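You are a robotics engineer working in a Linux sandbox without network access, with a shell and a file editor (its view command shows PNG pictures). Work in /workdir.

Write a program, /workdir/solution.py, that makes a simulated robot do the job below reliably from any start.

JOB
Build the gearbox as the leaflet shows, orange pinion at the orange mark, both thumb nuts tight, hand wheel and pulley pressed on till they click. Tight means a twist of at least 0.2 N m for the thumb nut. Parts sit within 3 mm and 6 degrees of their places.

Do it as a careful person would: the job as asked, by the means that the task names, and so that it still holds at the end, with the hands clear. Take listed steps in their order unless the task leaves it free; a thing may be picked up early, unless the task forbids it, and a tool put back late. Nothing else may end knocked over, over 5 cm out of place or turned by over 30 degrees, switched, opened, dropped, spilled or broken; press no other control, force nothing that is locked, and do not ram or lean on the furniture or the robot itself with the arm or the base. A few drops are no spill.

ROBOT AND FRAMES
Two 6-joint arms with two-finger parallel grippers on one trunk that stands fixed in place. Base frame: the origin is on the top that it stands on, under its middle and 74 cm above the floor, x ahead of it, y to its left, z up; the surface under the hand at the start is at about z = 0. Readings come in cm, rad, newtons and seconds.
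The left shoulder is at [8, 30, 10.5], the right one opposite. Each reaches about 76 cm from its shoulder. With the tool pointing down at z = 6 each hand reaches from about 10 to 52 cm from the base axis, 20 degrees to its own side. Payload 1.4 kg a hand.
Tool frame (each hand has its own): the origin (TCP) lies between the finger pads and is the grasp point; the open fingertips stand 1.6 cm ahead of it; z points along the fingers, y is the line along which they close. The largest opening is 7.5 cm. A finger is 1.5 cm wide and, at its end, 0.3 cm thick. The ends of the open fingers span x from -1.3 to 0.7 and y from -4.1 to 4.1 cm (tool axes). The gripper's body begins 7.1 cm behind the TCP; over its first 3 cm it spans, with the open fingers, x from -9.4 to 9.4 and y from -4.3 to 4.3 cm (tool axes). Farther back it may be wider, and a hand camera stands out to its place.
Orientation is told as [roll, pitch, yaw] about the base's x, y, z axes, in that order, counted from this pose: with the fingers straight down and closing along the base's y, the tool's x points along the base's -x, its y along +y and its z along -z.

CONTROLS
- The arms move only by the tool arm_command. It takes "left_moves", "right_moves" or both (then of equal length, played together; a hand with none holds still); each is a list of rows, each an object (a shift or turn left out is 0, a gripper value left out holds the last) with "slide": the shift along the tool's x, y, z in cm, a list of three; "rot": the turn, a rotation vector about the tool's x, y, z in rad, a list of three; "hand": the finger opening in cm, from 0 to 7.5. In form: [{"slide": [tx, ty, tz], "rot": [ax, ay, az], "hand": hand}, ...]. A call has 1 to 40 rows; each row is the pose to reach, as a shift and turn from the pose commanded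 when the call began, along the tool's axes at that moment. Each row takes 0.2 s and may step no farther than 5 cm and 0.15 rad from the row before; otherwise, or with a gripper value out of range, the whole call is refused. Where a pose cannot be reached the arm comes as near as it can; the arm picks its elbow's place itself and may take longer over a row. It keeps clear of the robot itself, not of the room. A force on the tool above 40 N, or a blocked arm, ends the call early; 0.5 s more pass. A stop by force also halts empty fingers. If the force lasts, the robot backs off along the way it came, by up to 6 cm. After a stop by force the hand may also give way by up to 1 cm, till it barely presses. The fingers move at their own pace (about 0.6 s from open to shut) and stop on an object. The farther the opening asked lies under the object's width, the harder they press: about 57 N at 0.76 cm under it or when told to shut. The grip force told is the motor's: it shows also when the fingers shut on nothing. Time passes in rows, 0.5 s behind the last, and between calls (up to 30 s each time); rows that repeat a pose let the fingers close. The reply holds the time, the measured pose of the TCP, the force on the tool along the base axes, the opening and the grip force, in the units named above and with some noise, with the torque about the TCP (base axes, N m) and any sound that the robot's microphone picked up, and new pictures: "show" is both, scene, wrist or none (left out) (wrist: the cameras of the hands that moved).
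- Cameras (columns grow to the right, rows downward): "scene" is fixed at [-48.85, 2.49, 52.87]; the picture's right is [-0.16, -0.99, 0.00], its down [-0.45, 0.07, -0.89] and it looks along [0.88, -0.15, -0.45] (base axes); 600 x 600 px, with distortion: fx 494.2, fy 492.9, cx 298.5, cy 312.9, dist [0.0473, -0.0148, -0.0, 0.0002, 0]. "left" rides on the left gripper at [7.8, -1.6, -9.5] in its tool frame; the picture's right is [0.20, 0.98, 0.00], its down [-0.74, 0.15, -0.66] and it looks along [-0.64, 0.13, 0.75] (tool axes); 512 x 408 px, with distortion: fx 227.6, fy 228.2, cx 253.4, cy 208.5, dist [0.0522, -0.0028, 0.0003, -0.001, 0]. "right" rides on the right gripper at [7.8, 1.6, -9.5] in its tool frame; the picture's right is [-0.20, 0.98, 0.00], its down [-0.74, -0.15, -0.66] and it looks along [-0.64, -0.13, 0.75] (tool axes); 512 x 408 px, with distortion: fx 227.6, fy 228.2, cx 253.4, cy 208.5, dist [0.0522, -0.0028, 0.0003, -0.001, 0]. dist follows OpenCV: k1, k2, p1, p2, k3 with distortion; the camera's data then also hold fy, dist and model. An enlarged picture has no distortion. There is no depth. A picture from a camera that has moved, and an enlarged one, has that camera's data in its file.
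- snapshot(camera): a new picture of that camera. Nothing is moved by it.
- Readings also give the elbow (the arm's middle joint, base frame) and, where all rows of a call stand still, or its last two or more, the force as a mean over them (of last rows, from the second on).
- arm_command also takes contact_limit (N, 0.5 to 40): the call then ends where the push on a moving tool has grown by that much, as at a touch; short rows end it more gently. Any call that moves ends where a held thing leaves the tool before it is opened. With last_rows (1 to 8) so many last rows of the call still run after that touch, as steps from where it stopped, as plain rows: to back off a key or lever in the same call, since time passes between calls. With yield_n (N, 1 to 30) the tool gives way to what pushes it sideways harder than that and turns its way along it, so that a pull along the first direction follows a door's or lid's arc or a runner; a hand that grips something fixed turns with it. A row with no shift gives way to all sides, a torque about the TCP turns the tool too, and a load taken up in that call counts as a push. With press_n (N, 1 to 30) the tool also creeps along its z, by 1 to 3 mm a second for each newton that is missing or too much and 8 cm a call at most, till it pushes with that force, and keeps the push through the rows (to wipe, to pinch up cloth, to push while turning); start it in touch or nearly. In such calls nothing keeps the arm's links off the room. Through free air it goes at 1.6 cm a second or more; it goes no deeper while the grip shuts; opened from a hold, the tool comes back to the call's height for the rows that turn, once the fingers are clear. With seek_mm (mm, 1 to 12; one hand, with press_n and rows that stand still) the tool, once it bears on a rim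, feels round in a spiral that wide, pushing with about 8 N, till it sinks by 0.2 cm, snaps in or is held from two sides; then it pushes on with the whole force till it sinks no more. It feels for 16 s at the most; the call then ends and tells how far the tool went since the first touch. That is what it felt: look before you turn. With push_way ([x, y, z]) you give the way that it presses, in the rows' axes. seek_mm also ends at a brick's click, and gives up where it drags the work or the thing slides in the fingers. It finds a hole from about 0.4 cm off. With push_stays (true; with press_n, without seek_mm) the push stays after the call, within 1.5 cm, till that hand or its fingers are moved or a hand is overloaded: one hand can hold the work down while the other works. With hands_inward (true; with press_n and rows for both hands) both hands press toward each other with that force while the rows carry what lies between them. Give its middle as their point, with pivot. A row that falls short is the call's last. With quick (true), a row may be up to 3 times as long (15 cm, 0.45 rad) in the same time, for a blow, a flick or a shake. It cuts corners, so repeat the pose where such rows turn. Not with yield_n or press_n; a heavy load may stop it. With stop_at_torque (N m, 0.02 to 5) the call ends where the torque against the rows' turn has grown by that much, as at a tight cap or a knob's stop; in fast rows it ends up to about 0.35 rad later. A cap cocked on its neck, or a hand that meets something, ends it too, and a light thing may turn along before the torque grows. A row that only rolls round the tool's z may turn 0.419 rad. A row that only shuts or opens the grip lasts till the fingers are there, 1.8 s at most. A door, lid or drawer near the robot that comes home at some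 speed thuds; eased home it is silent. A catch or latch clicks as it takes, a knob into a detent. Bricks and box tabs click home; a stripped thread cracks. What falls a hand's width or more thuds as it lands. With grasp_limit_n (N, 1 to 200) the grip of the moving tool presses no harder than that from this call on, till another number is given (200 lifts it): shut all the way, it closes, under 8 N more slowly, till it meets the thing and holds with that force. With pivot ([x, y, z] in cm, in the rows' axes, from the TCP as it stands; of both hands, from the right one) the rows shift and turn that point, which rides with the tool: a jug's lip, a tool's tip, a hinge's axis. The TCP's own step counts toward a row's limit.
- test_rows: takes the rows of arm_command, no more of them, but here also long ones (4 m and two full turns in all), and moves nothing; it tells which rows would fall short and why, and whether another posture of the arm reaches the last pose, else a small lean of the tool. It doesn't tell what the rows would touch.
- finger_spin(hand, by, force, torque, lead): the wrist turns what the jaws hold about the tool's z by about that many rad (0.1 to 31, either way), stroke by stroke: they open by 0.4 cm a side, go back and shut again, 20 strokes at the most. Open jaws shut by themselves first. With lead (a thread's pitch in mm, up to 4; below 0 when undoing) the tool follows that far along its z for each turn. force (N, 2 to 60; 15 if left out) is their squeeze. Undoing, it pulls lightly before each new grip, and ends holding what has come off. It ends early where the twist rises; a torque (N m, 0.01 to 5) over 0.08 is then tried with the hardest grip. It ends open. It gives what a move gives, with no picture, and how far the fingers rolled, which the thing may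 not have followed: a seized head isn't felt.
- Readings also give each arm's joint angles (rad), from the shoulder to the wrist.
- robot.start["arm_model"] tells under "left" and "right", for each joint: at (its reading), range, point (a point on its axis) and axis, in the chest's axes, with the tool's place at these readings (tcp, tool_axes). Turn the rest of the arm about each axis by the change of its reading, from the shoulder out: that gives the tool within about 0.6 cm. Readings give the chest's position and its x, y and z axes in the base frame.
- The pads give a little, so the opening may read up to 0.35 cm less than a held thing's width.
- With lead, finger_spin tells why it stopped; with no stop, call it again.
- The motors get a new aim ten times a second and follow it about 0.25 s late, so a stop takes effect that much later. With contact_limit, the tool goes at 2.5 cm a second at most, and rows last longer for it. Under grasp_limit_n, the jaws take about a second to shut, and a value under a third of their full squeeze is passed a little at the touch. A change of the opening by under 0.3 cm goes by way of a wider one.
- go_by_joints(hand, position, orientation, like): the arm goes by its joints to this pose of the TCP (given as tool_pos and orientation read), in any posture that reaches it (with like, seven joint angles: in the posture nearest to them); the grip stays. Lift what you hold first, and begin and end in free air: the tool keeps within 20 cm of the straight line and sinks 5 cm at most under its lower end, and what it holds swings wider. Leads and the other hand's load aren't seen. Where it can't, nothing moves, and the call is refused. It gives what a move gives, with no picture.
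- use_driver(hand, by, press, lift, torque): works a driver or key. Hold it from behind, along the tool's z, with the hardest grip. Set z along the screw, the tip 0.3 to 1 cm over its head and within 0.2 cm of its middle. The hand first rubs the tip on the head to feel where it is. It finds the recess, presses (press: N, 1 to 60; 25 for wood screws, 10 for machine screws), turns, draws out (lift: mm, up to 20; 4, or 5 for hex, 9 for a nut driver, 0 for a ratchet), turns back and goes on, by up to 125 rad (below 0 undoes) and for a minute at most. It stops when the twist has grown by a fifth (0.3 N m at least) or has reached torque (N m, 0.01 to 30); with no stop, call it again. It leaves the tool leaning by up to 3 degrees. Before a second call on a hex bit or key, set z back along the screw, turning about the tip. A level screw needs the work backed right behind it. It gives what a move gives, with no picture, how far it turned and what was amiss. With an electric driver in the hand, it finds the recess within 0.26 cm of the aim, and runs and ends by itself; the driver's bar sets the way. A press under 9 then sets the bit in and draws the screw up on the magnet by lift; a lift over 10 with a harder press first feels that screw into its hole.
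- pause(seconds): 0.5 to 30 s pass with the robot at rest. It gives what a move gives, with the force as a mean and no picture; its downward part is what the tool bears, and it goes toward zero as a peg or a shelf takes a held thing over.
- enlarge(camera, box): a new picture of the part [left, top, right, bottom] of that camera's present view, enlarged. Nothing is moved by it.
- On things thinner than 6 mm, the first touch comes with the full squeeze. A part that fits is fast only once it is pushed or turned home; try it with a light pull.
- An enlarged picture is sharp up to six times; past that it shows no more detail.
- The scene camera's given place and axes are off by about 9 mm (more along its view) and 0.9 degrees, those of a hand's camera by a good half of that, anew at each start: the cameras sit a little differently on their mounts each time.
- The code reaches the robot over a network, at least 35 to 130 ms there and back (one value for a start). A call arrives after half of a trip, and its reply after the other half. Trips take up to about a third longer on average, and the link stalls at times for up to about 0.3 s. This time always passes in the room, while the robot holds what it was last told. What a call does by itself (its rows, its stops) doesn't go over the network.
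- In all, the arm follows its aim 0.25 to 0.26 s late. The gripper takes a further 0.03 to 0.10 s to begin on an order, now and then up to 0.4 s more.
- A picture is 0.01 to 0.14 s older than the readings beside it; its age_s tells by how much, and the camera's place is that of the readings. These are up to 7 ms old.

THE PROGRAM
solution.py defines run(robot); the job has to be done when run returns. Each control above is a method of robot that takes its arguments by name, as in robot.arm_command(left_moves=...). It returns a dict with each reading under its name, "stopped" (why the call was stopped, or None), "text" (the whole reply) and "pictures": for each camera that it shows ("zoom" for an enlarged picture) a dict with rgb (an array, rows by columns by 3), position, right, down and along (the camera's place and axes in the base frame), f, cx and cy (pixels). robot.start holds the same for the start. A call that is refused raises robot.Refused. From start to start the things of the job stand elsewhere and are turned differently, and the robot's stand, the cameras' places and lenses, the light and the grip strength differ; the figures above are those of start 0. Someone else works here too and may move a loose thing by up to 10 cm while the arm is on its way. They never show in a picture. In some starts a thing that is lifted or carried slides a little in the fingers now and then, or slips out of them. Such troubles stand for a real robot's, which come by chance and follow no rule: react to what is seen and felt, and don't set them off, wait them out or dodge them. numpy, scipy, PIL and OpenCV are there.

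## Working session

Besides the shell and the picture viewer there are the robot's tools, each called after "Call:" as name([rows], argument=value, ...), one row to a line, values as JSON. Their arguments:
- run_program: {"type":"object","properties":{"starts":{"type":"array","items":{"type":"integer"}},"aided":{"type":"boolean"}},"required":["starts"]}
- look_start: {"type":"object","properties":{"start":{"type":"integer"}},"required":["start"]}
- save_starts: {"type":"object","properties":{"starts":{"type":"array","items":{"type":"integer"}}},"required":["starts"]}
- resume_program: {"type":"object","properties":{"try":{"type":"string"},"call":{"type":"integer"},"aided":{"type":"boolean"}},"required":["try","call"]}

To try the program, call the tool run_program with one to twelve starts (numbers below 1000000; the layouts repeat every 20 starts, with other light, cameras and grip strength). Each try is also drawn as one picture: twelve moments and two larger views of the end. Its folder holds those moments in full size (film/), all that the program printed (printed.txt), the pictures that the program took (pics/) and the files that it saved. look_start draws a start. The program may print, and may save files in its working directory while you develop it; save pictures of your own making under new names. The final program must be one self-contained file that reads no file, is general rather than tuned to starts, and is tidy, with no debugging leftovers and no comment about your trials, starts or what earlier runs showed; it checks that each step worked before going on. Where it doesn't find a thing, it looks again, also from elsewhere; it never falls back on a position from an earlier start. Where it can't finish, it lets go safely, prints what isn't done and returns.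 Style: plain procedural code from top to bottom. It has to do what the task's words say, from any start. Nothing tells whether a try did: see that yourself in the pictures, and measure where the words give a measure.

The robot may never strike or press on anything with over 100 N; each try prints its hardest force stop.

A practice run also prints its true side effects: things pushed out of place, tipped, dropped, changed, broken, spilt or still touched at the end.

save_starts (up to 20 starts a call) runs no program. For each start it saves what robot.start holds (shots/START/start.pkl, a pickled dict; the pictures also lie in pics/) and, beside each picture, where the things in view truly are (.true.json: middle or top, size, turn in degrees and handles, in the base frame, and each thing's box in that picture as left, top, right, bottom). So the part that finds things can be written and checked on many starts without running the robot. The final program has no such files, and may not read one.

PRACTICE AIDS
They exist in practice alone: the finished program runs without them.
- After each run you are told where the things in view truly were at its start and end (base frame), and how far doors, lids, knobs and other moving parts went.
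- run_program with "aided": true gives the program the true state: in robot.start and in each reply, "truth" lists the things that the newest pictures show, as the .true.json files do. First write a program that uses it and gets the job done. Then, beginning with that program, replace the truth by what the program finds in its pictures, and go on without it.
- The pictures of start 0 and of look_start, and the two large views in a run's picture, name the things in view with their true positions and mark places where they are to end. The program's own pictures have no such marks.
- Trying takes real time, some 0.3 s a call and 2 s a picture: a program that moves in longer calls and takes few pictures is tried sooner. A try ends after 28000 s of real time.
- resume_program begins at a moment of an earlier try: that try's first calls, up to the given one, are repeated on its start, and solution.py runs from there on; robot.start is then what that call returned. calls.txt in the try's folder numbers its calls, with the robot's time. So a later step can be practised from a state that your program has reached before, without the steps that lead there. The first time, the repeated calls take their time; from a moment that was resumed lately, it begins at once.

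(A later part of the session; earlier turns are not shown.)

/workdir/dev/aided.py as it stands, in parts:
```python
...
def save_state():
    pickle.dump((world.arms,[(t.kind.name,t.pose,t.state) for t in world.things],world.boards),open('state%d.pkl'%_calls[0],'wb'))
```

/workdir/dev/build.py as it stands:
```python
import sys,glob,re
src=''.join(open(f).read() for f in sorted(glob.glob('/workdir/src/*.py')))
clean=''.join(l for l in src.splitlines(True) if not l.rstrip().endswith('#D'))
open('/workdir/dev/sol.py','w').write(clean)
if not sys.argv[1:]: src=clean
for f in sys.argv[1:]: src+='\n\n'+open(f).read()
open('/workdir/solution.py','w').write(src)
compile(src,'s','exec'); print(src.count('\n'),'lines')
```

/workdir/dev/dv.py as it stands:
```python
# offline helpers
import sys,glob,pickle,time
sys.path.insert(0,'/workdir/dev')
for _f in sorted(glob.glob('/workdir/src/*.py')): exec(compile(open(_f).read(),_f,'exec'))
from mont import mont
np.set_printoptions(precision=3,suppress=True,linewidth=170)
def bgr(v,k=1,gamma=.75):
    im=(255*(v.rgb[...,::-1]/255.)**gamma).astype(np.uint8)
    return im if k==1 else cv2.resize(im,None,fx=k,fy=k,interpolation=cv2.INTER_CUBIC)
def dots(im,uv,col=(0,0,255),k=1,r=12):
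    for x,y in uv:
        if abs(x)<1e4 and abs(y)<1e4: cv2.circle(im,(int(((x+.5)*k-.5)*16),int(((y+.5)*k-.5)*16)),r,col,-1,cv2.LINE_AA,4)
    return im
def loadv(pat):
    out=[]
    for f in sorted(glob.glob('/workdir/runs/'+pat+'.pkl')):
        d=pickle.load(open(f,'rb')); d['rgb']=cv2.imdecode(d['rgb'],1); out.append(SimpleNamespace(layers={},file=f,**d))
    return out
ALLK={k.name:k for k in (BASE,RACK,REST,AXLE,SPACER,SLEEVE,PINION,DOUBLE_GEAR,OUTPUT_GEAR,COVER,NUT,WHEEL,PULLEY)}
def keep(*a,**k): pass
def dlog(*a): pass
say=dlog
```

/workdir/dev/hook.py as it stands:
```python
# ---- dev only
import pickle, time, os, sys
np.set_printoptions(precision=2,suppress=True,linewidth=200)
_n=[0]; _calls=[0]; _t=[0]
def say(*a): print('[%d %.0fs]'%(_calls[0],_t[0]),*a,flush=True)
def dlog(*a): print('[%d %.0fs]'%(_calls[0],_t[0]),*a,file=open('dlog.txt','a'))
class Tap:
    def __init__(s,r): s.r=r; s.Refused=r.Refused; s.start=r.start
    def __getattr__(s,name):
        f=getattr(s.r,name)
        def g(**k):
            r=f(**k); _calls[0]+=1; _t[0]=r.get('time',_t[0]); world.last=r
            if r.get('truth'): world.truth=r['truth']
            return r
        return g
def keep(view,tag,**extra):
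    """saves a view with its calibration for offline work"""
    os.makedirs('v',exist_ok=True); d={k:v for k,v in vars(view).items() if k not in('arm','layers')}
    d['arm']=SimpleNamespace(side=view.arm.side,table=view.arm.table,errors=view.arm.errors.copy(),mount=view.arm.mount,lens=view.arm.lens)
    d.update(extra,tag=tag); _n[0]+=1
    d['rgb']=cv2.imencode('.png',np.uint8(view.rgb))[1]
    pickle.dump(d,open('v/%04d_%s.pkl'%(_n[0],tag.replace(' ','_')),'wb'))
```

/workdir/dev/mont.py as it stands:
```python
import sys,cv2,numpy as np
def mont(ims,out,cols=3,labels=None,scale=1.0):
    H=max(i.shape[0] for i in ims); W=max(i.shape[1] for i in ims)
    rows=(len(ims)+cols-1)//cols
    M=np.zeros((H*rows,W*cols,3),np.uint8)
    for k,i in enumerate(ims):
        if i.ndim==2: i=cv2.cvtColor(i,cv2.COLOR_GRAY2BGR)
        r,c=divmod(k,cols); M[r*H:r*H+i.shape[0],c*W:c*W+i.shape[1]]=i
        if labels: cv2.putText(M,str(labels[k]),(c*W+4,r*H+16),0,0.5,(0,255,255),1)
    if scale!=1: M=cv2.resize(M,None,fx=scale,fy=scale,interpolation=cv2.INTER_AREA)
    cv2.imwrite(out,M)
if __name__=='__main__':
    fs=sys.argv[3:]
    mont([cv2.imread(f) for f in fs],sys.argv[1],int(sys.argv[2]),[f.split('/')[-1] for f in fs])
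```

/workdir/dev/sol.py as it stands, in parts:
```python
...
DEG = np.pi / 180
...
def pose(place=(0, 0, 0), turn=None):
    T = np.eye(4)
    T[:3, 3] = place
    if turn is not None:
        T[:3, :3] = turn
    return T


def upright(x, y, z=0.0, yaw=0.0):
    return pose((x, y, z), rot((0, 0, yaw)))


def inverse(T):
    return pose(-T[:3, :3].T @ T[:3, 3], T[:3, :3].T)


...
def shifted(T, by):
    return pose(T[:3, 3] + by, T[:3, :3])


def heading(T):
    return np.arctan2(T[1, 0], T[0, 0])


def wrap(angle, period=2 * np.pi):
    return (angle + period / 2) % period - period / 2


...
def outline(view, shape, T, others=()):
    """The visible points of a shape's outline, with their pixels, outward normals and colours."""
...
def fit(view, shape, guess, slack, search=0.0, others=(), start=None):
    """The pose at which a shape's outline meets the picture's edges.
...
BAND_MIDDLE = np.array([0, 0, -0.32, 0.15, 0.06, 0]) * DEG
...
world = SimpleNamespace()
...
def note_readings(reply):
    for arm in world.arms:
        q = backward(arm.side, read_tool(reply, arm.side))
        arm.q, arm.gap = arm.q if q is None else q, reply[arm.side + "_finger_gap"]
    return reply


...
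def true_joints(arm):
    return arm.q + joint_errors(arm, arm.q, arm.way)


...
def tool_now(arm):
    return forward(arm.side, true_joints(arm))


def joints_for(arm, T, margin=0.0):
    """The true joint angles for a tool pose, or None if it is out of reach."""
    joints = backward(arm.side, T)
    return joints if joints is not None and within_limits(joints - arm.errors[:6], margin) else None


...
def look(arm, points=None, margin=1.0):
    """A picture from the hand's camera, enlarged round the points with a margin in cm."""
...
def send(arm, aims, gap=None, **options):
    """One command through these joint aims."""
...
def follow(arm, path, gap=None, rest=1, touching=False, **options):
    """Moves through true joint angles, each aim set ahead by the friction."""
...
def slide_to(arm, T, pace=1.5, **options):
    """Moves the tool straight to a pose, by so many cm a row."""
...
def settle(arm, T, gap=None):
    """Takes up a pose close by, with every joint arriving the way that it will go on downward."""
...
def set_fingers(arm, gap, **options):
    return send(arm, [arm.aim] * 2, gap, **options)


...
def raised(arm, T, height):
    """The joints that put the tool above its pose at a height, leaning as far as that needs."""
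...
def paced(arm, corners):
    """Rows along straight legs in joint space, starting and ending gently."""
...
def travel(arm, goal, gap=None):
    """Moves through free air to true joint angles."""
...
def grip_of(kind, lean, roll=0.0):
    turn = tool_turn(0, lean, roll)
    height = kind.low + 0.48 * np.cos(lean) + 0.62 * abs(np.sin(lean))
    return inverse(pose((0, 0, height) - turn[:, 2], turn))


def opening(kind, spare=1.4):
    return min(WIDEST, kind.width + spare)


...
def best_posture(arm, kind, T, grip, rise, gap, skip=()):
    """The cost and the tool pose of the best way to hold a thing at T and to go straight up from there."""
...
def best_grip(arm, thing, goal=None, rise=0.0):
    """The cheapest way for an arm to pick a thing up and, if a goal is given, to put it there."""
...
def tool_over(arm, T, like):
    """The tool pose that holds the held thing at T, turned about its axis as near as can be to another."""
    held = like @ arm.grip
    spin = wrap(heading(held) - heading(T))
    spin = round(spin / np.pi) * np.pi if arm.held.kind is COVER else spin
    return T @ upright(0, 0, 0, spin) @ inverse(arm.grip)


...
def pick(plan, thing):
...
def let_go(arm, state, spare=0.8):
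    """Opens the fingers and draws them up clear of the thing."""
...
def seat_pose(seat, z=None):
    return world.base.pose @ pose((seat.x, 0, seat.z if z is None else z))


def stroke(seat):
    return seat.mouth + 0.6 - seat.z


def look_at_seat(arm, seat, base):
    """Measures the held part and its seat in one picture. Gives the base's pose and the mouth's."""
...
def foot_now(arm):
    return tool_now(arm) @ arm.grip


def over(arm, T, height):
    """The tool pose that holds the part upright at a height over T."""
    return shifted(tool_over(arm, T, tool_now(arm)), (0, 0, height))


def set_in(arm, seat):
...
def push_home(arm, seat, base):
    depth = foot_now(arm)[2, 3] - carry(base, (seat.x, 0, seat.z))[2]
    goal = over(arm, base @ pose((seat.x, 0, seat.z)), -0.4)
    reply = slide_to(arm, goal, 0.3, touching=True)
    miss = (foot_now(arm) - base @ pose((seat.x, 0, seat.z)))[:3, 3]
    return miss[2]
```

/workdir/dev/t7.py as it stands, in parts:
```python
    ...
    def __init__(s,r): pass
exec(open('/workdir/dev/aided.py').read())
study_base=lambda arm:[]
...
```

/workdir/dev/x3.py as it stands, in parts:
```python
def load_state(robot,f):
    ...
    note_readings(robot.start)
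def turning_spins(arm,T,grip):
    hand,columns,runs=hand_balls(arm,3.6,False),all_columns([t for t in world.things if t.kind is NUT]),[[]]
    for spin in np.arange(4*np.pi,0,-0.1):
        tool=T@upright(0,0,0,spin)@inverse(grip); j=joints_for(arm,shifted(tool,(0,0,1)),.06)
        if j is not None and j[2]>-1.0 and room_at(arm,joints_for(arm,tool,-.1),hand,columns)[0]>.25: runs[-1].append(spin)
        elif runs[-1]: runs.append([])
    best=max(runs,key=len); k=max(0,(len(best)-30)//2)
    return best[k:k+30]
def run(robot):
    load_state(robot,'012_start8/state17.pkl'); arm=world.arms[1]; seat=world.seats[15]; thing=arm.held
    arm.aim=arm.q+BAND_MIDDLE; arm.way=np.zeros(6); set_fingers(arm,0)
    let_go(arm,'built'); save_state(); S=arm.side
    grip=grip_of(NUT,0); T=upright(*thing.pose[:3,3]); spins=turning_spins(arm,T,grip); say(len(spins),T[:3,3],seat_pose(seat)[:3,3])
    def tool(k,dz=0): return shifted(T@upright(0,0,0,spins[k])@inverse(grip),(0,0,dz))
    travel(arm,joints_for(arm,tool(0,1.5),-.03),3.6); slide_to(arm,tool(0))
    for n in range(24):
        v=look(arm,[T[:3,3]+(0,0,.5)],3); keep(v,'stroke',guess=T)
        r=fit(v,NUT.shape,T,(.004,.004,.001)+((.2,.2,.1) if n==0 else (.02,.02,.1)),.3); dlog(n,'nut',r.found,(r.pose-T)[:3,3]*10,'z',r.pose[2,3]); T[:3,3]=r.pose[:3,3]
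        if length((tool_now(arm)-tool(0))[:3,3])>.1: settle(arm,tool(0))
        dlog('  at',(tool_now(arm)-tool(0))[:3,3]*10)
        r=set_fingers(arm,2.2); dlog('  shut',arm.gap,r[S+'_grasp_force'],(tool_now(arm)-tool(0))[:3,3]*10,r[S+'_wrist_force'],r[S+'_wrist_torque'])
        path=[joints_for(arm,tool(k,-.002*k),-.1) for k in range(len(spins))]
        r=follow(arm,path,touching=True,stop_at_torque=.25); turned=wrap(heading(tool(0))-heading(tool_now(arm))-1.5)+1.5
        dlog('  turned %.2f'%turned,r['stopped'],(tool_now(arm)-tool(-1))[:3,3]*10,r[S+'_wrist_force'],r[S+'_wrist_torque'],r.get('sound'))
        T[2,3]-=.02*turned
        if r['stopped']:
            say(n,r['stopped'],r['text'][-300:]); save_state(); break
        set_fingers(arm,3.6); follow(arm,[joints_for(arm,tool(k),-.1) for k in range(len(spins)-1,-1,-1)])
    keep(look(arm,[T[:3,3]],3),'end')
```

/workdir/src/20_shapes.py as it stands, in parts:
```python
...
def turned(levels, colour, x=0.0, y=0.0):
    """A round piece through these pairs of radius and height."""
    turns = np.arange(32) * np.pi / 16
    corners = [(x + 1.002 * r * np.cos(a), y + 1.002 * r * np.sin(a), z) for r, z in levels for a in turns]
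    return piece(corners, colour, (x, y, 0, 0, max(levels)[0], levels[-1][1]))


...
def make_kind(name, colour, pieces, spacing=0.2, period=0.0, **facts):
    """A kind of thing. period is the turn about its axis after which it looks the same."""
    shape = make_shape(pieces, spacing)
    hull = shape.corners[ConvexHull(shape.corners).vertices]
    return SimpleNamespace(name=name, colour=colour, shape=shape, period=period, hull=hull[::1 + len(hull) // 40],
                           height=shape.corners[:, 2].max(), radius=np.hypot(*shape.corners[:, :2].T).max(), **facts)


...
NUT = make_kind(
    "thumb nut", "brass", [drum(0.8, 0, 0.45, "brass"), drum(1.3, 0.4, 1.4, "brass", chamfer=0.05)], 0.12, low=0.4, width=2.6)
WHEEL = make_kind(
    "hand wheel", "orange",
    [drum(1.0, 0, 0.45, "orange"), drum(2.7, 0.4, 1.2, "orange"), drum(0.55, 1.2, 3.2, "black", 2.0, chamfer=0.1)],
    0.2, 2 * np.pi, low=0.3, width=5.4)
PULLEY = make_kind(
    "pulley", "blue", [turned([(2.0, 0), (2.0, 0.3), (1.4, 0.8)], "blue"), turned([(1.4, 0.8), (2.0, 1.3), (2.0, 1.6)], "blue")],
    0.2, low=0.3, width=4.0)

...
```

```bash
cd /workdir; python3 - <<'E'
s=open('dev/x3.py').read(); i=s.index('def turning_spins'); open('dev/aided.py','a').write(s[:i]); 
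open('dev/x3.py','w').write(s[i:s.index('def run(')]+'''
def run(robot):
    load_state(robot,'013_start8/state4.pkl'); arm=world.arms[1]; seat=world.seats[15]; S=arm.side; arm.aim=arm.q+BAND_MIDDLE; arm.way=np.zeros(6)
    thing=[t for t in world.things if t.kind is NUT and t.state=='built'][0]; T=upright(28.55,-2.02,5.95)
    grip=grip_of(NUT,0); spins=turning_spins(arm,upright(28.61,-2.26,6.66),grip)
    def tool(k,dz=0): return shifted(T@upright(0,0,0,spins[k])@inverse(grip),(0,0,dz))
    for n in range(3):
        v=look(arm,[T[:3,3]+(0,0,.5)],3); r=fit(v,NUT.shape,T,(.004,.004,.001,.2,.2,.03),.3); T[:3,3]=r.pose[:3,3]; settle(arm,tool(0))
        r=set_fingers(arm,0); dlog('  shut',arm.gap,r[S+'_grasp_force'],(tool_now(arm)-tool(0))[:3,3]*10,r[S+'_wrist_force'],r[S+'_wrist_torque'])
        r=follow(arm,[joints_for(arm,tool(k),-.1) for k in range(27)],touching=True,stop_at_torque=.3); turned=wrap(heading(tool(0))-heading(tool_now(arm))-1.5)+1.5
        dlog('  turned %.2f'%turned,r['stopped'],(tool_now(arm)-tool(0))[:3,3]*10,r[S+'_wrist_force'],r[S+'_wrist_torque'],r.get('sound'))
        k=min(26,int(turned/.1))
        if r['stopped']:
            for i in range(8):
                k=min(k+.3,29); G=T@upright(0,0,0,spins[0]-.1*k)@inverse(grip)
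                r=follow(arm,[joints_for(arm,G,-.1)],touching=True); dlog('   more',k,wrap(heading(tool(0))-heading(tool_now(arm))-1.5)+1.5,r[S+'_wrist_torque'],r.get('sound'))
            break
        set_fingers(arm,3.6); follow(arm,[joints_for(arm,tool(k),-.1) for k in range(k,-1,-1)])
    arm.held=thing; arm.grip=inverse(tool_now(arm))@T; let_go(arm,'built'); save_state()
    for seat in world.seats[17:]:
        dlog('==',seat.label)
        plans=[(best_grip(arm,t,seat_pose(seat),stroke(seat)),t) for t in world.things if t.kind is seat.kind and t.state=='loose' for arm in world.arms]
        plan,thing=min(plans,key=lambda p:p[0].cost); arm=plan.arm; say('plan',arm.side,plan.cost,np.arccos(-plan.grip[2,2])/DEG)
        pick(plan,thing); cost,tool=best_posture(arm,seat.kind,seat_pose(seat),arm.grip,stroke(seat),opening(seat.kind,.7))
        travel(arm,raised(arm,tool,tool[2,3]+stroke(seat)+2.2)); base,mouth=look_at_seat(arm,seat,world.base.pose)
        follow(arm,paced(arm,[true_joints(arm),joints_for(arm,shifted(tool_over(arm,mouth,tool),(0,0,.7)),-.03)]))
        settle(arm,over(arm,mouth,.5)); base,mouth=look_at_seat(arm,seat,base); settle(arm,over(arm,mouth,.5)); save_state(); G=over(arm,mouth,0)
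        for d in np.arange(0,-4.1,-.4):
            r=follow(arm,[joints_for(arm,shifted(G,(0,0,d+e)),-.1) for e in(.2,0)],touching=True); dlog('down %.1f'%d,(foot_now(arm)-mouth)[:3,3]*10,r[arm.side+'_wrist_force'],r[arm.side+'_wrist_torque'],r['stopped'],r.get('sound'),'click' in r['text'])
            if r['stopped'] or 'click' in r['text']: dlog(r['text'][-200:],list(r)); break
        look_at_seat(arm,seat,base); let_go(arm,'built'); thing.pose=seat_pose(seat); keep(look(arm,[mouth[:3,3]],4),'done')
''')
s=open('src/20_shapes.py').read()
s=s.replace('[turned([(2.0, 0), (2.0, 0.3), (1.4, 0.8)], "blue"), turned([(1.4, 0.8), (2.0, 1.3), (2.0, 1.6)], "blue")]','[turned([(2.0, 0), (2.0, 0.3), (1.5, 0.7)], "blue"), turned([(1.5, 0.7), (2.0, 1.1), (2.0, 1.4)], "blue")]').replace('0.2, low=0.3, width=4.0','0.2, low=0.15, width=4.0')
open('src/20_shapes.py','w').write(s)
E
python3 dev/build.py dev/hook.py dev/aided.py dev/x3.py; ls runs/013_start8; sed -n '504,508p' runs/013_start8/calls.txt
```

```text
1346 lines
calls.txt
dlog.txt
film
film.png
pics
printed.txt
solution.py
state138.pkl
state4.pkl
v
504 900.0 s arm_command
505 903.5 s arm_command
506 903.6 s enlarge
507 905.4 s arm_command
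508 906.8 s arm_command
```

Call:
resume_program(try="013_start8", call=506)

```text
start 8: the program crashed; ended at 1003 s after 64 calls; force stops 0; side effects: gb pulley is still touched; picture: runs/014_start8/film.png
truly, at the start (base frame, cm): gearbox base middle [26.0, 7.7, 3.7], turned 100.0 degrees; steel axle middle [46.4, 30.3, 3.2], turned -104.0 degrees; steel axle middle [45.6, 26.8, 3.2], turned -104.0 degrees; steel axle middle [44.7, 23.3, 3.2], turned -104.0 degrees; steel axle middle [43.9, 19.8, 3.2], turned -104.0 degrees; short spacer middle [14.7, -2.9, 0.6], turned 117.0 degrees; short spacer middle [35.3, 1.1, 0.6], turned 124.0 degrees; short spacer middle [47.1, 12.6, 0.6], turned -58.0 degrees; short spacer middle [35.8, 5.6, 0.6], turned -23.0 degrees; pillar sleeve middle [31.0, 27.9, 2.0], turned -34.0 degrees; pillar sleeve middle [44.6, 36.4, 2.0], turned 39.0 degrees; input pinion middle [20.5, -21.1, 2.8], turned -116.0 degrees; double gear middle [34.3, -21.8, 1.2], turned -84.0 degrees; double gear middle [46.5, -33.4, 1.2], turned -67.0 degrees; output gear middle [27.2, -17.7, 1.6], turned -93.0 degrees; acrylic cover middle [47.2, -2.2, 1.9], turned -89.0 degrees
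truly, at the end (base frame, cm): gearbox base middle [26.1, 7.6, 3.7], turned 100.0 degrees; steel axle middle [26.4, 5.9, 3.2], turned 150.0 degrees; steel axle middle [25.8, 9.4, 3.2], turned -61.0 degrees; short spacer middle [26.5, 5.8, 4.8], turned -20.0 degrees; pillar sleeve middle [24.3, 17.7, 3.4], turned 51.0 degrees; pillar sleeve middle [28.0, -2.4, 3.4], turned -28.0 degrees; input pinion middle [27.1, 2.2, 4.6], turned -52.0 degrees; double gear middle [25.8, 9.4, 4.2], turned -30.0 degrees; double gear middle [26.4, 5.8, 3.0], turned 27.0 degrees; output gear middle [25.1, 13.0, 5.8], turned -58.0 degrees; acrylic cover middle [26.1, 7.6, 5.7], turned -80.0 degrees; thumb nut middle [27.9, -2.4, 6.6], turned -61.0 degrees; thumb nut middle [46.2, -25.8, 0.7], turned -94.0 degrees; hand wheel middle [27.1, 2.2, 7.8], turned 75.0 degrees; output pulley middle [32.4, -33.2, 2.4], turned 57.0 degrees; extruder driver middle [39.0, -53.3, 2.0], turned -90.0 degrees
[22 938s] plan right 0.7304571904410136 6.000000000000026
[55 988s] plan right 2.3679143577365416 11.999999999999986
Traceback (most recent call last):
  File "solution.py", line 1340, in run
    travel(arm,raised(arm,tool,tool[2,3]+stroke(seat)+2.2)); base,mouth=look_at_seat(arm,seat,world.base.pose)
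                               ~~~~^^^^^
TypeError: 'NoneType' object is not subscriptable
```

```bash
cd /workdir; cut -c1-420 runs/014_start8/dlog.txt | sed 's/  */ /g' ; python3 - <<'E'
exec(open('/workdir/dev/dv.py').read())
V=loadv('014_start8/v/*'); ims=[]
for v in V:
    im=bgr(v)
    if hasattr(v,'pose'): dots(im,outline(v,ALLK[v.kind].shape,v.pose).pixels,r=10)
    ims.append(im)
mont(ims,'/workdir/pics/a.png',4,[v.tag for v in V],scale=.8)
E
```

```text
[3 907s] shut 2.46 54.6 [-1.18 1.17 3.1 ] [0.3, -1.4, 2.5] [-0.01, 0.09, 0.09]
[5 914s] turned 2.59 None [ 3.17 -1.67 0.72] [5.6, 3.9, 3.1] [0.11, 0.02, 0.14] None
[10 925s] shut 2.48 53.9 [ 1.71 -0.62 2.81] [1.0, -1.6, 2.8] [-0.03, 0.28, 0.05]
[11 926s] turned 0.18 stopped in row 5 (right hand): the torque grew by the amount asked; the commanded pose is now the measured one [ 1.67 -1.29 1.92] [1.4, 4.1, 3.5] [0.28, -0.25, -0.12] None
[12 927s] more 1.3 0.09253653567550169 [-0.37, 0.29, -0.11] None
[13 928s] more 1.6 0.11097463476747471 [-0.28, 0.27, 0.09] None
[14 929s] more 1.9000000000000001 0.14502359337260584 [0.05, 0.23, 0.12] None
[15 930s] more 2.2 0.17444849399211115 [-0.26, 0.22, 0.12] None
[16 931s] more 2.5 0.20927970832112774 [-0.16, 0.26, 0.09] None
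[17 932s] more 2.8 0.23919658472384286 [-0.04, 0.17, 0.14] None
[18 933s] more 3.0999999999999996 0.272192532957809 [0.18, -0.15, 0.12] None
[19 934s] more 3.3999999999999995 0.29427837101005627 [-0.35, 0.27, 0.16] None
[22 938s] == hand wheel
[25 946s] stand hand wheel found 0.66/148 moved mm [ 0.77 -2.3 -0.65] z -0.07
[28 950s] stand hand wheel found 0.62/156 moved mm [ 0.25 -0.35 -0.44] z -0.11
[30 953s] at grip, off mm [-0.12 0.35 0.19] F [-0.6, -0.8, 2.4]
[31 955s] shut: gap 5.25 grip N 54.6 off mm [-0.02 0.25 -0.09]
[32 956s] lifted: gap 5.25 F [-0.1, -0.2, -3.5] None
[35 963s] held hand wheel found 0.53/134 moved mm [-0.26 0.1 0.45] tilt [-0.17 -0.18]
[35 963s] base found 0.75/114 moved mm [ 1.22 0.44 -0.63]
[38 967s] held hand wheel found 0.56/135 moved mm [-0.02 0.04 -0.09] tilt [0.6 0.36]
[38 967s] base found 0.71/59 moved mm [-1.35 0.94 0.98]
[40 971s] down 0.0 [ 0.07 -0.12 -0.27] [0.2, -1.0, 2.2] [-0.01, 0.12, 0.04] None None False
[41 972s] down -0.4 [-0.55 -0.95 -6.1 ] [1.4, 1.1, 1.9] [-0.05, 0.09, -0.07] None None False
[42 973s] down -0.8 [-0.35 -0.66 -9.33] [3.7, 5.2, 0.8] [-0.05, -0.02, -0.04] None None False
[43 974s] down -1.2 [ -0.23 -0.24 -11.62] [4.7, 6.4, 3.8] [-0.05, 0.0, -0.05] None None False
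[44 975s] down -1.6 [ 0.41 -0.61 -12.69] [3.8, 7.0, 3.5] [-0.03, -0.02, -0.02] None None False
[45 976s] down -2.0 [ 0.18 -0.86 -12.92] [3.7, 5.9, 5.6] [-0.06, 0.02, 0.05] None None False
[46 978s] down -2.4 [ -0.38 -0.88 -12.2 ] [1.1, 2.0, 9.8] [-0.07, 0.06, 0.09] None None False
[47 979s] down -2.8 [ -0.38 -0.87 -12.3 ] [2.3, 2.9, 13.7] [-0.01, 0.11, 0.08] None None False
[48 980s] down -3.2 [ -0.55 -0.97 -12.45] [1.5, 4.2, 15.1] [-0.04, 0.14, 0.07] None None False
[49 981s] down -3.6 [ -0.7 -1.1 -12.6] [1.3, 3.6, 16.4] [-0.09, 0.14, 0.11] None None False
[50 982s] down -4.0 [ -0.76 -1.12 -12.66] [1.7, 2.6, 17.3] [-0.09, 0.16, 0.05] None None False
[51 982s] held hand wheel found 0.57/133 moved mm [-0.02 0.02 -0.01] tilt [-0.42 -1.58]
[51 982s] base found 1.00/39 moved mm [-0.04 -0.34 -0.65]
[55 988s] == pulley
[57 994s] stand pulley found 0.78/77 moved mm [ 5.96 -2.38 -5.18] z -0.52
[60 997s] stand pulley found 0.83/78 moved mm [1.09 0.2 0.08] z -0.51
[62 1000s] at grip, off mm [0.33 0.87 4.39] F [-0.9, -1.2, 6.8]
[63 1002s] shut: gap 3.66 grip N 53.7 off mm [ 0.54 -1.02 4.23]
[64 1003s] lifted: gap 3.66 F [0.2, -0.8, -3.2] None
```

View /workdir/pics/a.png

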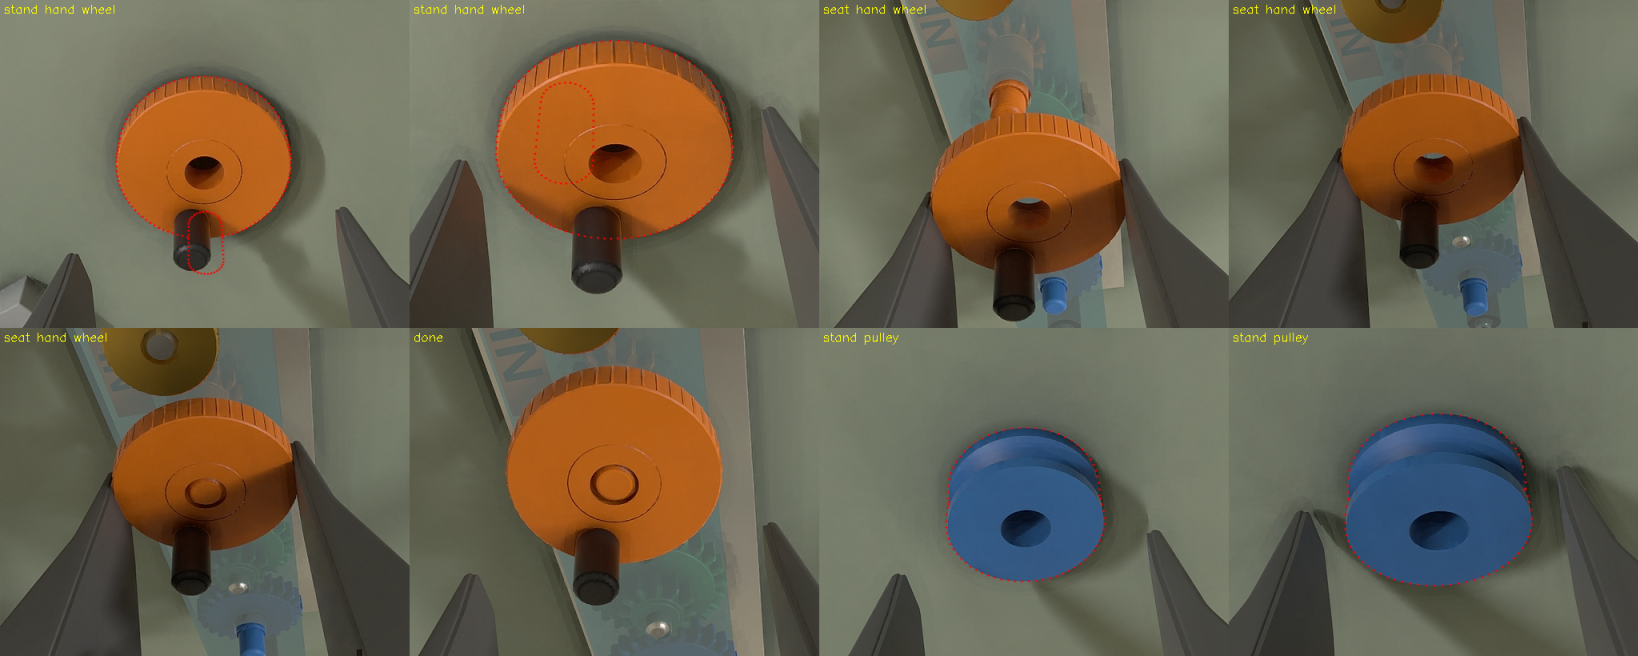

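```bash
cd /workdir; python3 - <<'E'
s=open('src/20_shapes.py').read()
s=s.replace('[turned([(2.0, 0), (2.0, 0.3), (1.5, 0.7)], "blue"), turned([(1.5, 0.7), (2.0, 1.1), (2.0, 1.4)], "blue")]','[turned([(1.9, 0), (1.9, 0.3), (1.45, 0.7)], "blue"), turned([(1.45, 0.7), (1.9, 1.1), (1.9, 1.4)], "blue")]').replace('low=0.15, width=4.0','low=0.2, width=3.8')
open('src/20_shapes.py','w').write(s)
s=open('dev/x3.py').read()
open('dev/x3.py','w').write(s[:s.index('def run(')]+'''
def run(robot):
    load_state(robot,'014_start8/state39.pkl'); arm=world.arms[1]; seat=world.seats[17]; S=arm.side; arm.aim=arm.q+BAND_MIDDLE; arm.way=np.zeros(6); thing=arm.held
    mouth=seat_pose(seat,7.4)
    def press():
      for n in (15,20,25,30,30):
        way=(tool_now(arm)[:3,:3].T@(0,0,-1)).tolist()
        r=send(arm,[arm.aim]*10,press_n=n,push_way=way); dlog('press',n,(foot_now(arm)-mouth)[:3,3]*10,r[S+'_wrist_force'],r.get(S+'_mean force'),r[S+'_wrist_torque'],arm.gap,r['stopped'],'click' in r['text'])
        if n==15 or 'click' in r['text']: dlog(r['text'][-400:],list(r))
        if 'click' in r['text']: break
      r=note_readings(world.robot.pause(seconds=.5)); dlog('after',(foot_now(arm)-mouth)[:3,3]*10,r[S+'_wrist_force'])
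      look_at_seat(arm,seat,world.base.pose); let_go(arm,'built'); keep(look(arm,[mouth[:3,3]],4),'done')
    press(); thing.pose=seat_pose(seat)
    seat=world.seats[18]; mouth=seat_pose(seat,7.4)
    thing.kind=make_kind('hand wheel','orange',WHEEL.shape.pieces[:2])
    plans=[(best_grip(arm,t,seat_pose(seat),stroke(seat)),t) for t in world.things if t.kind is seat.kind and t.state=='loose' for arm in world.arms]
    plan,thing=min(plans,key=lambda p:p[0].cost); arm=plan.arm; say('plan',arm.side,plan.cost,np.arccos(-plan.grip[2,2])/DEG)
    pick(plan,thing); base,mouth=set_in(arm,seat); push_home(arm,seat,base); press(); thing.pose=seat_pose(seat)
    # nut 1 to the end
    arm=world.arms[1]; T=upright(28.55,-2.02,5.95); grip=grip_of(NUT,0); spins=turning_spins(arm,T,grip); say(len(spins)); spins=spins[:14]
    def tool(s,dz=0): return shifted(T@upright(0,0,0,s)@inverse(grip),(0,0,dz))
    travel(arm,raised(arm,tool(spins[0]),11),3.6)
    for n in range(4):
        v=look(arm,[T[:3,3]+(0,0,.5)],3); r=fit(v,NUT.shape,T,(.004,.004,.001,.2,.2,.03),.3); T[:3,3]=r.pose[:3,3]; slide_to(arm,tool(spins[0])); settle(arm,tool(spins[0]))
        set_fingers(arm,3.6 if n==0 else 0); big=0
        for s in np.arange(spins[0],spins[-1],-.08):
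            r=follow(arm,[joints_for(arm,tool(s),-.1)],touching=True); dlog(n,'%.2f %.2f'%(spins[0]-s,wrap(heading(tool(spins[0]))-heading(tool_now(arm)))),(tool_now(arm)-tool(s))[:3,3]*10,r[S+'_wrist_torque'],r['stopped'],'crack' in r['text'])
            big+=r[S+'_wrist_torque'][2]>.3
            if big>6 or r['stopped']: break
        set_fingers(arm,3.6); follow(arm,[joints_for(arm,tool(k),-.1) for k in np.arange(s,spins[0],.1)])
        if big>6: break
    slide_to(arm,shifted(tool_now(arm),(0,0,3)))
''')
E
python3 dev/build.py dev/hook.py dev/aided.py dev/x3.py; ls runs/014_start8
```

```text
1348 lines
calls.txt
dlog.txt
film
film.png
pics
printed.txt
solution.py
state22.pkl
state39.pkl
v
```

Call:
resume_program(try="014_start8", call=551)

```text
start 8: the program crashed; ended at 1049 s after 40 calls; force stops 0; side effects: gb pulley is still touched; picture: runs/015_start8/film.png
truly, at the start (base frame, cm): gearbox base middle [26.0, 7.7, 3.7], turned 100.0 degrees; steel axle middle [46.4, 30.3, 3.2], turned -104.0 degrees; steel axle middle [45.6, 26.8, 3.2], turned -104.0 degrees; steel axle middle [44.7, 23.3, 3.2], turned -104.0 degrees; steel axle middle [43.9, 19.8, 3.2], turned -104.0 degrees; short spacer middle [14.7, -2.9, 0.6], turned 117.0 degrees; short spacer middle [35.3, 1.1, 0.6], turned 124.0 degrees; short spacer middle [47.1, 12.6, 0.6], turned -58.0 degrees; short spacer middle [35.8, 5.6, 0.6], turned -23.0 degrees; pillar sleeve middle [31.0, 27.9, 2.0], turned -34.0 degrees; pillar sleeve middle [44.6, 36.4, 2.0], turned 39.0 degrees; input pinion middle [20.5, -21.1, 2.8], turned -116.0 degrees; double gear middle [34.3, -21.8, 1.2], turned -84.0 degrees; double gear middle [46.5, -33.4, 1.2], turned -67.0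 degrees; output gear middle [27.2, -17.7, 1.6], turned -93.0 degrees; acrylic cover middle [47.2, -2.2, 1.9], turned -89.0 degrees
truly, at the end (base frame, cm): gearbox base middle [28.6, -4.1, 3.7], turned 105.0 degrees; steel axle middle [29.1, -5.8, 3.2], turned 170.0 degrees; steel axle middle [28.2, -2.3, 3.2], turned -109.0 degrees; short spacer middle [29.1, -5.8, 4.8], turned 161.0 degrees; pillar sleeve middle [25.9, 5.8, 3.4], turned 56.0 degrees; pillar sleeve middle [31.3, -13.9, 3.4], turned -23.0 degrees; input pinion middle [30.1, -9.3, 4.6], turned -35.0 degrees; double gear middle [28.2, -2.3, 4.2], turned -116.0 degrees; double gear middle [29.1, -5.9, 3.0], turned -151.0 degrees; output gear middle [27.2, 1.0, 5.8], turned -5.0 degrees; acrylic cover middle [28.6, -4.1, 5.7], turned -75.0 degrees; thumb nut middle [31.3, -13.9, 6.6], turned -56.0 degrees; thumb nut middle [46.2, -25.8, 0.7], turned -94.0 degrees; hand wheel middle [30.1, -9.3, 7.8], turned 92.0 degrees; output pulley middle [27.2, 1.0, 6.9], turned -179.0 degrees; cover rest middle [47.2, -2.2, 0.8], turned -89.0 degrees
[11 996s] plan right 2.2827101908422813 18.000000000000007
[39 1045s] 7
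Traceback (most recent call last):
  File "solution.py", line 1338, in run
    travel(arm,raised(arm,tool(spins[0]),11),3.6)
    ~~~~~~^^^^^^^^^^^^^^^^^^^^^^^^^^^^^^^^^^^^^^^
  File "solution.py", line 811, in travel
    raise Trouble("the arm did not arrive: " + str(reply["stopped"]))
<run_path>.Trouble: the arm did not arrive: None
```

```bash
cd /workdir; cut -c1-520 runs/015_start8/dlog.txt | sed 's/  */ /g' | grep -v "^right_\|^chest\|^left"
```

```text
[1 979s] press 15 [ 0.27 -0.94 -13.24] [0.9, 2.0, 16.0] [2.43, 4.22, 11.75] [-0.21, 0.12, 0.13] 5.24 None False
[1 979s] 
right joints allow a turn about the tool's z of: [2.967, -1.222]
[2 982s] press 20 [ -0.08 -1.18 -13.67] [0.3, 1.1, 19.8] [0.75, 2.16, 18.23] [-0.22, 0.17, 0.12] 5.24 None False
[3 984s] press 25 [ -0.66 -0.53 -14.21] [-0.6, -0.1, 27.4] [-0.16, 0.49, 23.53] [-0.25, 0.29, 0.08] 5.24 None False
[4 987s] press 30 [ -1.43 -1.69 -19.27] [-2.2, -1.9, 29.5] [-1.03, -1.01, 27.78] [-0.24, 0.43, 0.07] 5.24 None False
[5 989s] press 30 [ -1.59 -1.3 -20.12] [-1.5, -1.3, 30.8] [-1.29, -1.36, 29.93] [-0.19, 0.43, 0.09] 5.24 None False
[6 990s] after [ -1.62 -0.97 -20.12] [-1.7, -2.4, 30.9]
[7 990s] held hand wheel found 0.58/132 moved mm [ 0. -0.44 0.17] tilt [-1.89 -1.21]
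[7 990s] base found 0.75/44 moved mm [-1.39 2.18 0.49]
[13 1002s] stand pulley found 0.95/78 moved mm [ 1.92 -0.7 -0.33] z -0.03
[16 1005s] stand pulley found 0.90/80 moved mm [0.57 0.09 0.16] z -0.02
[18 1008s] at grip, off mm [-0.31 0.26 0.05] F [0.0, -0.4, 3.4]
[19 1009s] shut: gap 3.66 grip N 53.6 off mm [-0.31 0.07 -0.24]
[20 1011s] lifted: gap 3.66 F [0.8, 0.8, -3.9] None
[22 1016s] held pulley found 0.86/57 moved mm [0.06 0.17 0.03] tilt [-0.28 0.07]
[22 1016s] base found 0.98/56 moved mm [ 3.03 -1. -0.27]
[25 1020s] held pulley found 0.79/57 moved mm [-0. -0.01 -0.04] tilt [ 0.31 -0.43]
[25 1020s] base found 0.82/73 moved mm [-2.17 1.09 0.22]
[25 1020s] hover miss mm [ 2.31 -1.71 7.38]
[26 1022s] hover miss mm [-0.37 -0.41 7.31]
[27 1025s] entered mm [-0.28 0.56 -6.98] F [1.1, 1.1, 1.3] None None
[28 1026s] home mm [-0.57 0.9 0.08] F [-0.7, 1.3, 3.9] None None
[29 1029s] press 15 [ 0.06 0.54 -14.51] [0.9, 1.6, 15.1] [1.12, 3.43, 12.35] [-0.19, -0.01, 0.05] 3.66 None False
[29 1029s] _mean force: [1.12, 3.43, 12.35]
right joints allow a turn about the tool's z of: [1.92, -2.094]
[30 1031s] press 20 [ 0.39 0.94 -14.85] [-0.4, -0.5, 19.7] [-0.14, 0.24, 17.97] [-0.29, 0.03, 0.04] 3.66 None False
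[31 1034s] press 25 [ 0.75 1.46 -15.86] [-2.2, -3.8, 24.4] [-1.4, -2.75, 22.66] [-0.28, 0.02, 0.04] 3.66 None False
[32 1037s] press 30 [ 0.83 2.08 -21.65] [-3.7, -6.5, 28.1] [-2.62, -5.91, 27.14] [-0.22, 0.0, -0.02] 3.66 None False
[33 1039s] press 30 [ 0.35 1.49 -23.62] [-3.9, -7.8, 31.4] [-3.69, -7.82, 30.4] [-0.23, -0.09, 0.02] 3.66 None False
[34 1040s] after [ 0.03 1.8 -23.71] [-2.9, -7.6, 31.9]
[35 1040s] held pulley found 0.75/57 moved mm [-0.43 -0.72 0.25] tilt [ 0.85 -0.11]
[35 1040s] base found 0.31/51 moved mm [ -0.7 -13.33 -1.31]
```

```bash
cd /workdir; sed -n 2,14p runs/015_start8/dlog.txt | cut -c1-700; python3 - <<'E'
exec(open('/workdir/dev/dv.py').read())
V=loadv('015_start8/v/*'); V=[v for v in V if 'stand' not in v.tag]
mont([bgr(v) for v in V],'/workdir/pics/a.png',3,[v.tag for v in V],scale=1)
E
```

```text
[1 979s] 
right_mean force: [2.43, 4.22, 11.75]
right_wrist_torque: [-0.21, 0.12, 0.13]
right_finger_gap: 5.24
right_grasp_force: 54.1
right_joint angles: [1.009, 0.471, 0.0, 1.401, 1.183, 1.466, -0.782]
right_elbow: [13.3, -18.11, 34.24]
right joints allow a turn about the tool's z of: [2.967, -1.222]
chest position: [0.01, 0.01, 10.5]
chest axes: [[1.0, 0.0, 0.0001], [0.0, 1.0, 0.0], [-0.0001, 0.0, 1.0]] ['stopped', 'text', 'time', 'left_tool_pos', 'left_orientation', 'left_wrist_force', 'left_mean force', 'left_wrist_torque', 'left_finger_gap', 'left_grasp_force', 'left_joint angles', 'left_elbow', 'right_tool_pos', 'right_orientation', 'right_wrist_force', 'right_mean force', 'right_wrist_torque', 'right_finger_gap', 'right_grasp_force', 'right_joint angles', 'right_elbow', "right joints allow a turn about the tool's z of", 'chest position', 'chest axes', 'pictures']
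[2 982s] press 20 [ -0.08  -1.18 -13.67] [0.3, 1.1, 19.8] [0.75, 2.16, 18.23] [-0.22, 0.17, 0.12] 5.24 None False
[3 984s] press 25 [ -0.66  -0.53 -14.21] [-0.6, -0.1, 27.4] [-0.16, 0.49, 23.53] [-0.25, 0.29, 0.08] 5.24 None False
[4 987s] press 30 [ -1.43  -1.69 -19.27] [-2.2, -1.9, 29.5] [-1.03, -1.01, 27.78] [-0.24, 0.43, 0.07] 5.24 None False
```

View /workdir/pics/a.png

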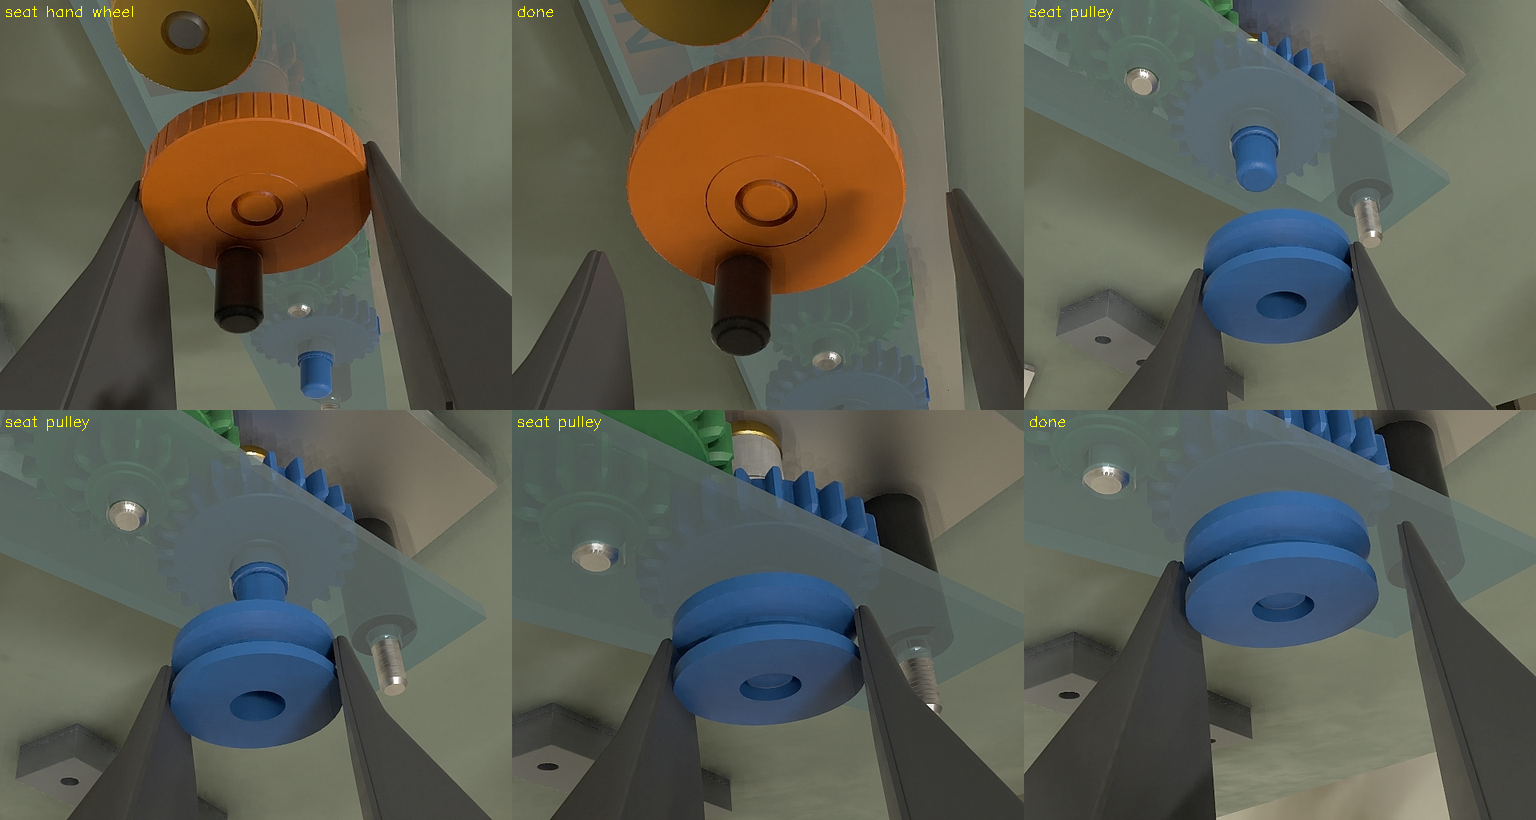

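```bash
cd /workdir; python3 - <<'E'
s=open('dev/hook.py').read()
s=s.replace("            if r.get('truth')","""            odd=[l for l in r.get('text','').split('\\n') if l.strip() and not l.startswith(('left_','right_','time','chest','left joints','right joints'))]
            if odd and name!='enlarge': dlog('   !!',odd,[k for k in r if not k.startswith(('left','right','chest'))])
            if r.get('truth')""")
open('dev/hook.py','w').write(s)
s=open('dev/x3.py').read()
open('dev/x3.py','w').write(s[:s.index('def run(')]+'''
def run(robot):
    load_state(robot,'014_start8/state39.pkl'); arm=world.arms[1]; seat=world.seats[17]; S=arm.side; thing=arm.held
    mouth=seat_pose(seat,7.4); G=shifted(tool_now(arm),(0,0,-.5))
    for d in np.r_[np.arange(0,-2,-.2),np.arange(-2,-9,-.5)]:
        r=follow(arm,[joints_for(arm,shifted(G,(0,0,d+e)),-.3) for e in(.1,0)],touching=True); dlog('down %.1f'%d,(foot_now(arm)-mouth)[:3,3]*10,r[arm.side+'_wrist_force'],r[arm.side+'_wrist_torque'],r['stopped'])
        if r['stopped']: break
    keep(look(arm,[mouth[:3,3]],4),'pressed')
    if not r['stopped']: follow(arm,[joints_for(arm,shifted(G,(0,0,e)),-.3) for e in np.linspace(d,-1.2,8)],touching=True)
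    for k in range(5):
        r=follow(arm,[joints_for(arm,shifted(G,(0,0,-1.2+.4*k)),-.3)]*2,touching=True); dlog('up',k,(foot_now(arm)-mouth)[:3,3]*10,r[arm.side+'_wrist_force'])
    keep(look(arm,[mouth[:3,3]],4),'pulled')
''')
E
python3 dev/build.py dev/hook.py dev/aided.py dev/x3.py
```

```text
1331 lines
```

Call:
resume_program(try="014_start8", call=545)

```text
start 8: the program ran to its end; ended at 1006 s after 32 calls; force stops 0; side effects: gb wheel is still touched; picture: runs/016_start8/film.png
truly, at the start (base frame, cm): gearbox base middle [26.0, 7.7, 3.7], turned 100.0 degrees; steel axle middle [46.4, 30.3, 3.2], turned -104.0 degrees; steel axle middle [45.6, 26.8, 3.2], turned -104.0 degrees; steel axle middle [44.7, 23.3, 3.2], turned -104.0 degrees; steel axle middle [43.9, 19.8, 3.2], turned -104.0 degrees; short spacer middle [14.7, -2.9, 0.6], turned 117.0 degrees; short spacer middle [35.3, 1.1, 0.6], turned 124.0 degrees; short spacer middle [47.1, 12.6, 0.6], turned -58.0 degrees; short spacer middle [35.8, 5.6, 0.6], turned -23.0 degrees; pillar sleeve middle [31.0, 27.9, 2.0], turned -34.0 degrees; pillar sleeve middle [44.6, 36.4, 2.0], turned 39.0 degrees; input pinion middle [20.5, -21.1, 2.8], turned -116.0 degrees; double gear middle [34.3, -21.8, 1.2], turned -84.0 degrees; double gear middle [46.5, -33.4, 1.2], turned -67.0 degrees; output gear middle [27.2, -17.7, 1.6], turned -93.0 degrees; acrylic cover middle [47.2, -2.2, 1.9], turned -89.0 degrees
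truly, at the end (base frame, cm): gearbox base middle [26.1, 7.8, 4.2], turned 100.0 degrees; steel axle middle [25.8, 9.6, 3.6], turned -61.0 degrees; pillar sleeve middle [24.3, 17.8, 3.5], turned 51.0 degrees; pillar sleeve middle [28.0, -2.2, 4.3], turned -28.0 degrees; input pinion middle [27.1, 2.5, 5.4], turned -51.0 degrees; double gear middle [25.8, 9.6, 4.6], turned -30.0 degrees; output gear middle [25.1, 13.2, 6.0], turned -58.0 degrees; acrylic cover middle [26.1, 7.9, 6.2], turned -80.0 degrees; thumb nut middle [27.9, -2.1, 7.6], turned -61.0 degrees; thumb nut middle [46.2, -25.8, 0.7], turned -94.0 degrees; hand wheel middle [27.1, 2.6, 8.6], turned 75.0 degrees; output pulley middle [32.3, -33.0, 0.7], turned 57.0 degrees; cover rest middle [47.2, -2.2, 0.8], turned -89.0 degrees; axle rack middle [45.3, 25.0, 1.0], turned -103.0 degrees; gearbox leaflet middle [63.1, -0.7, 13.3], turned -90.0 degrees
```

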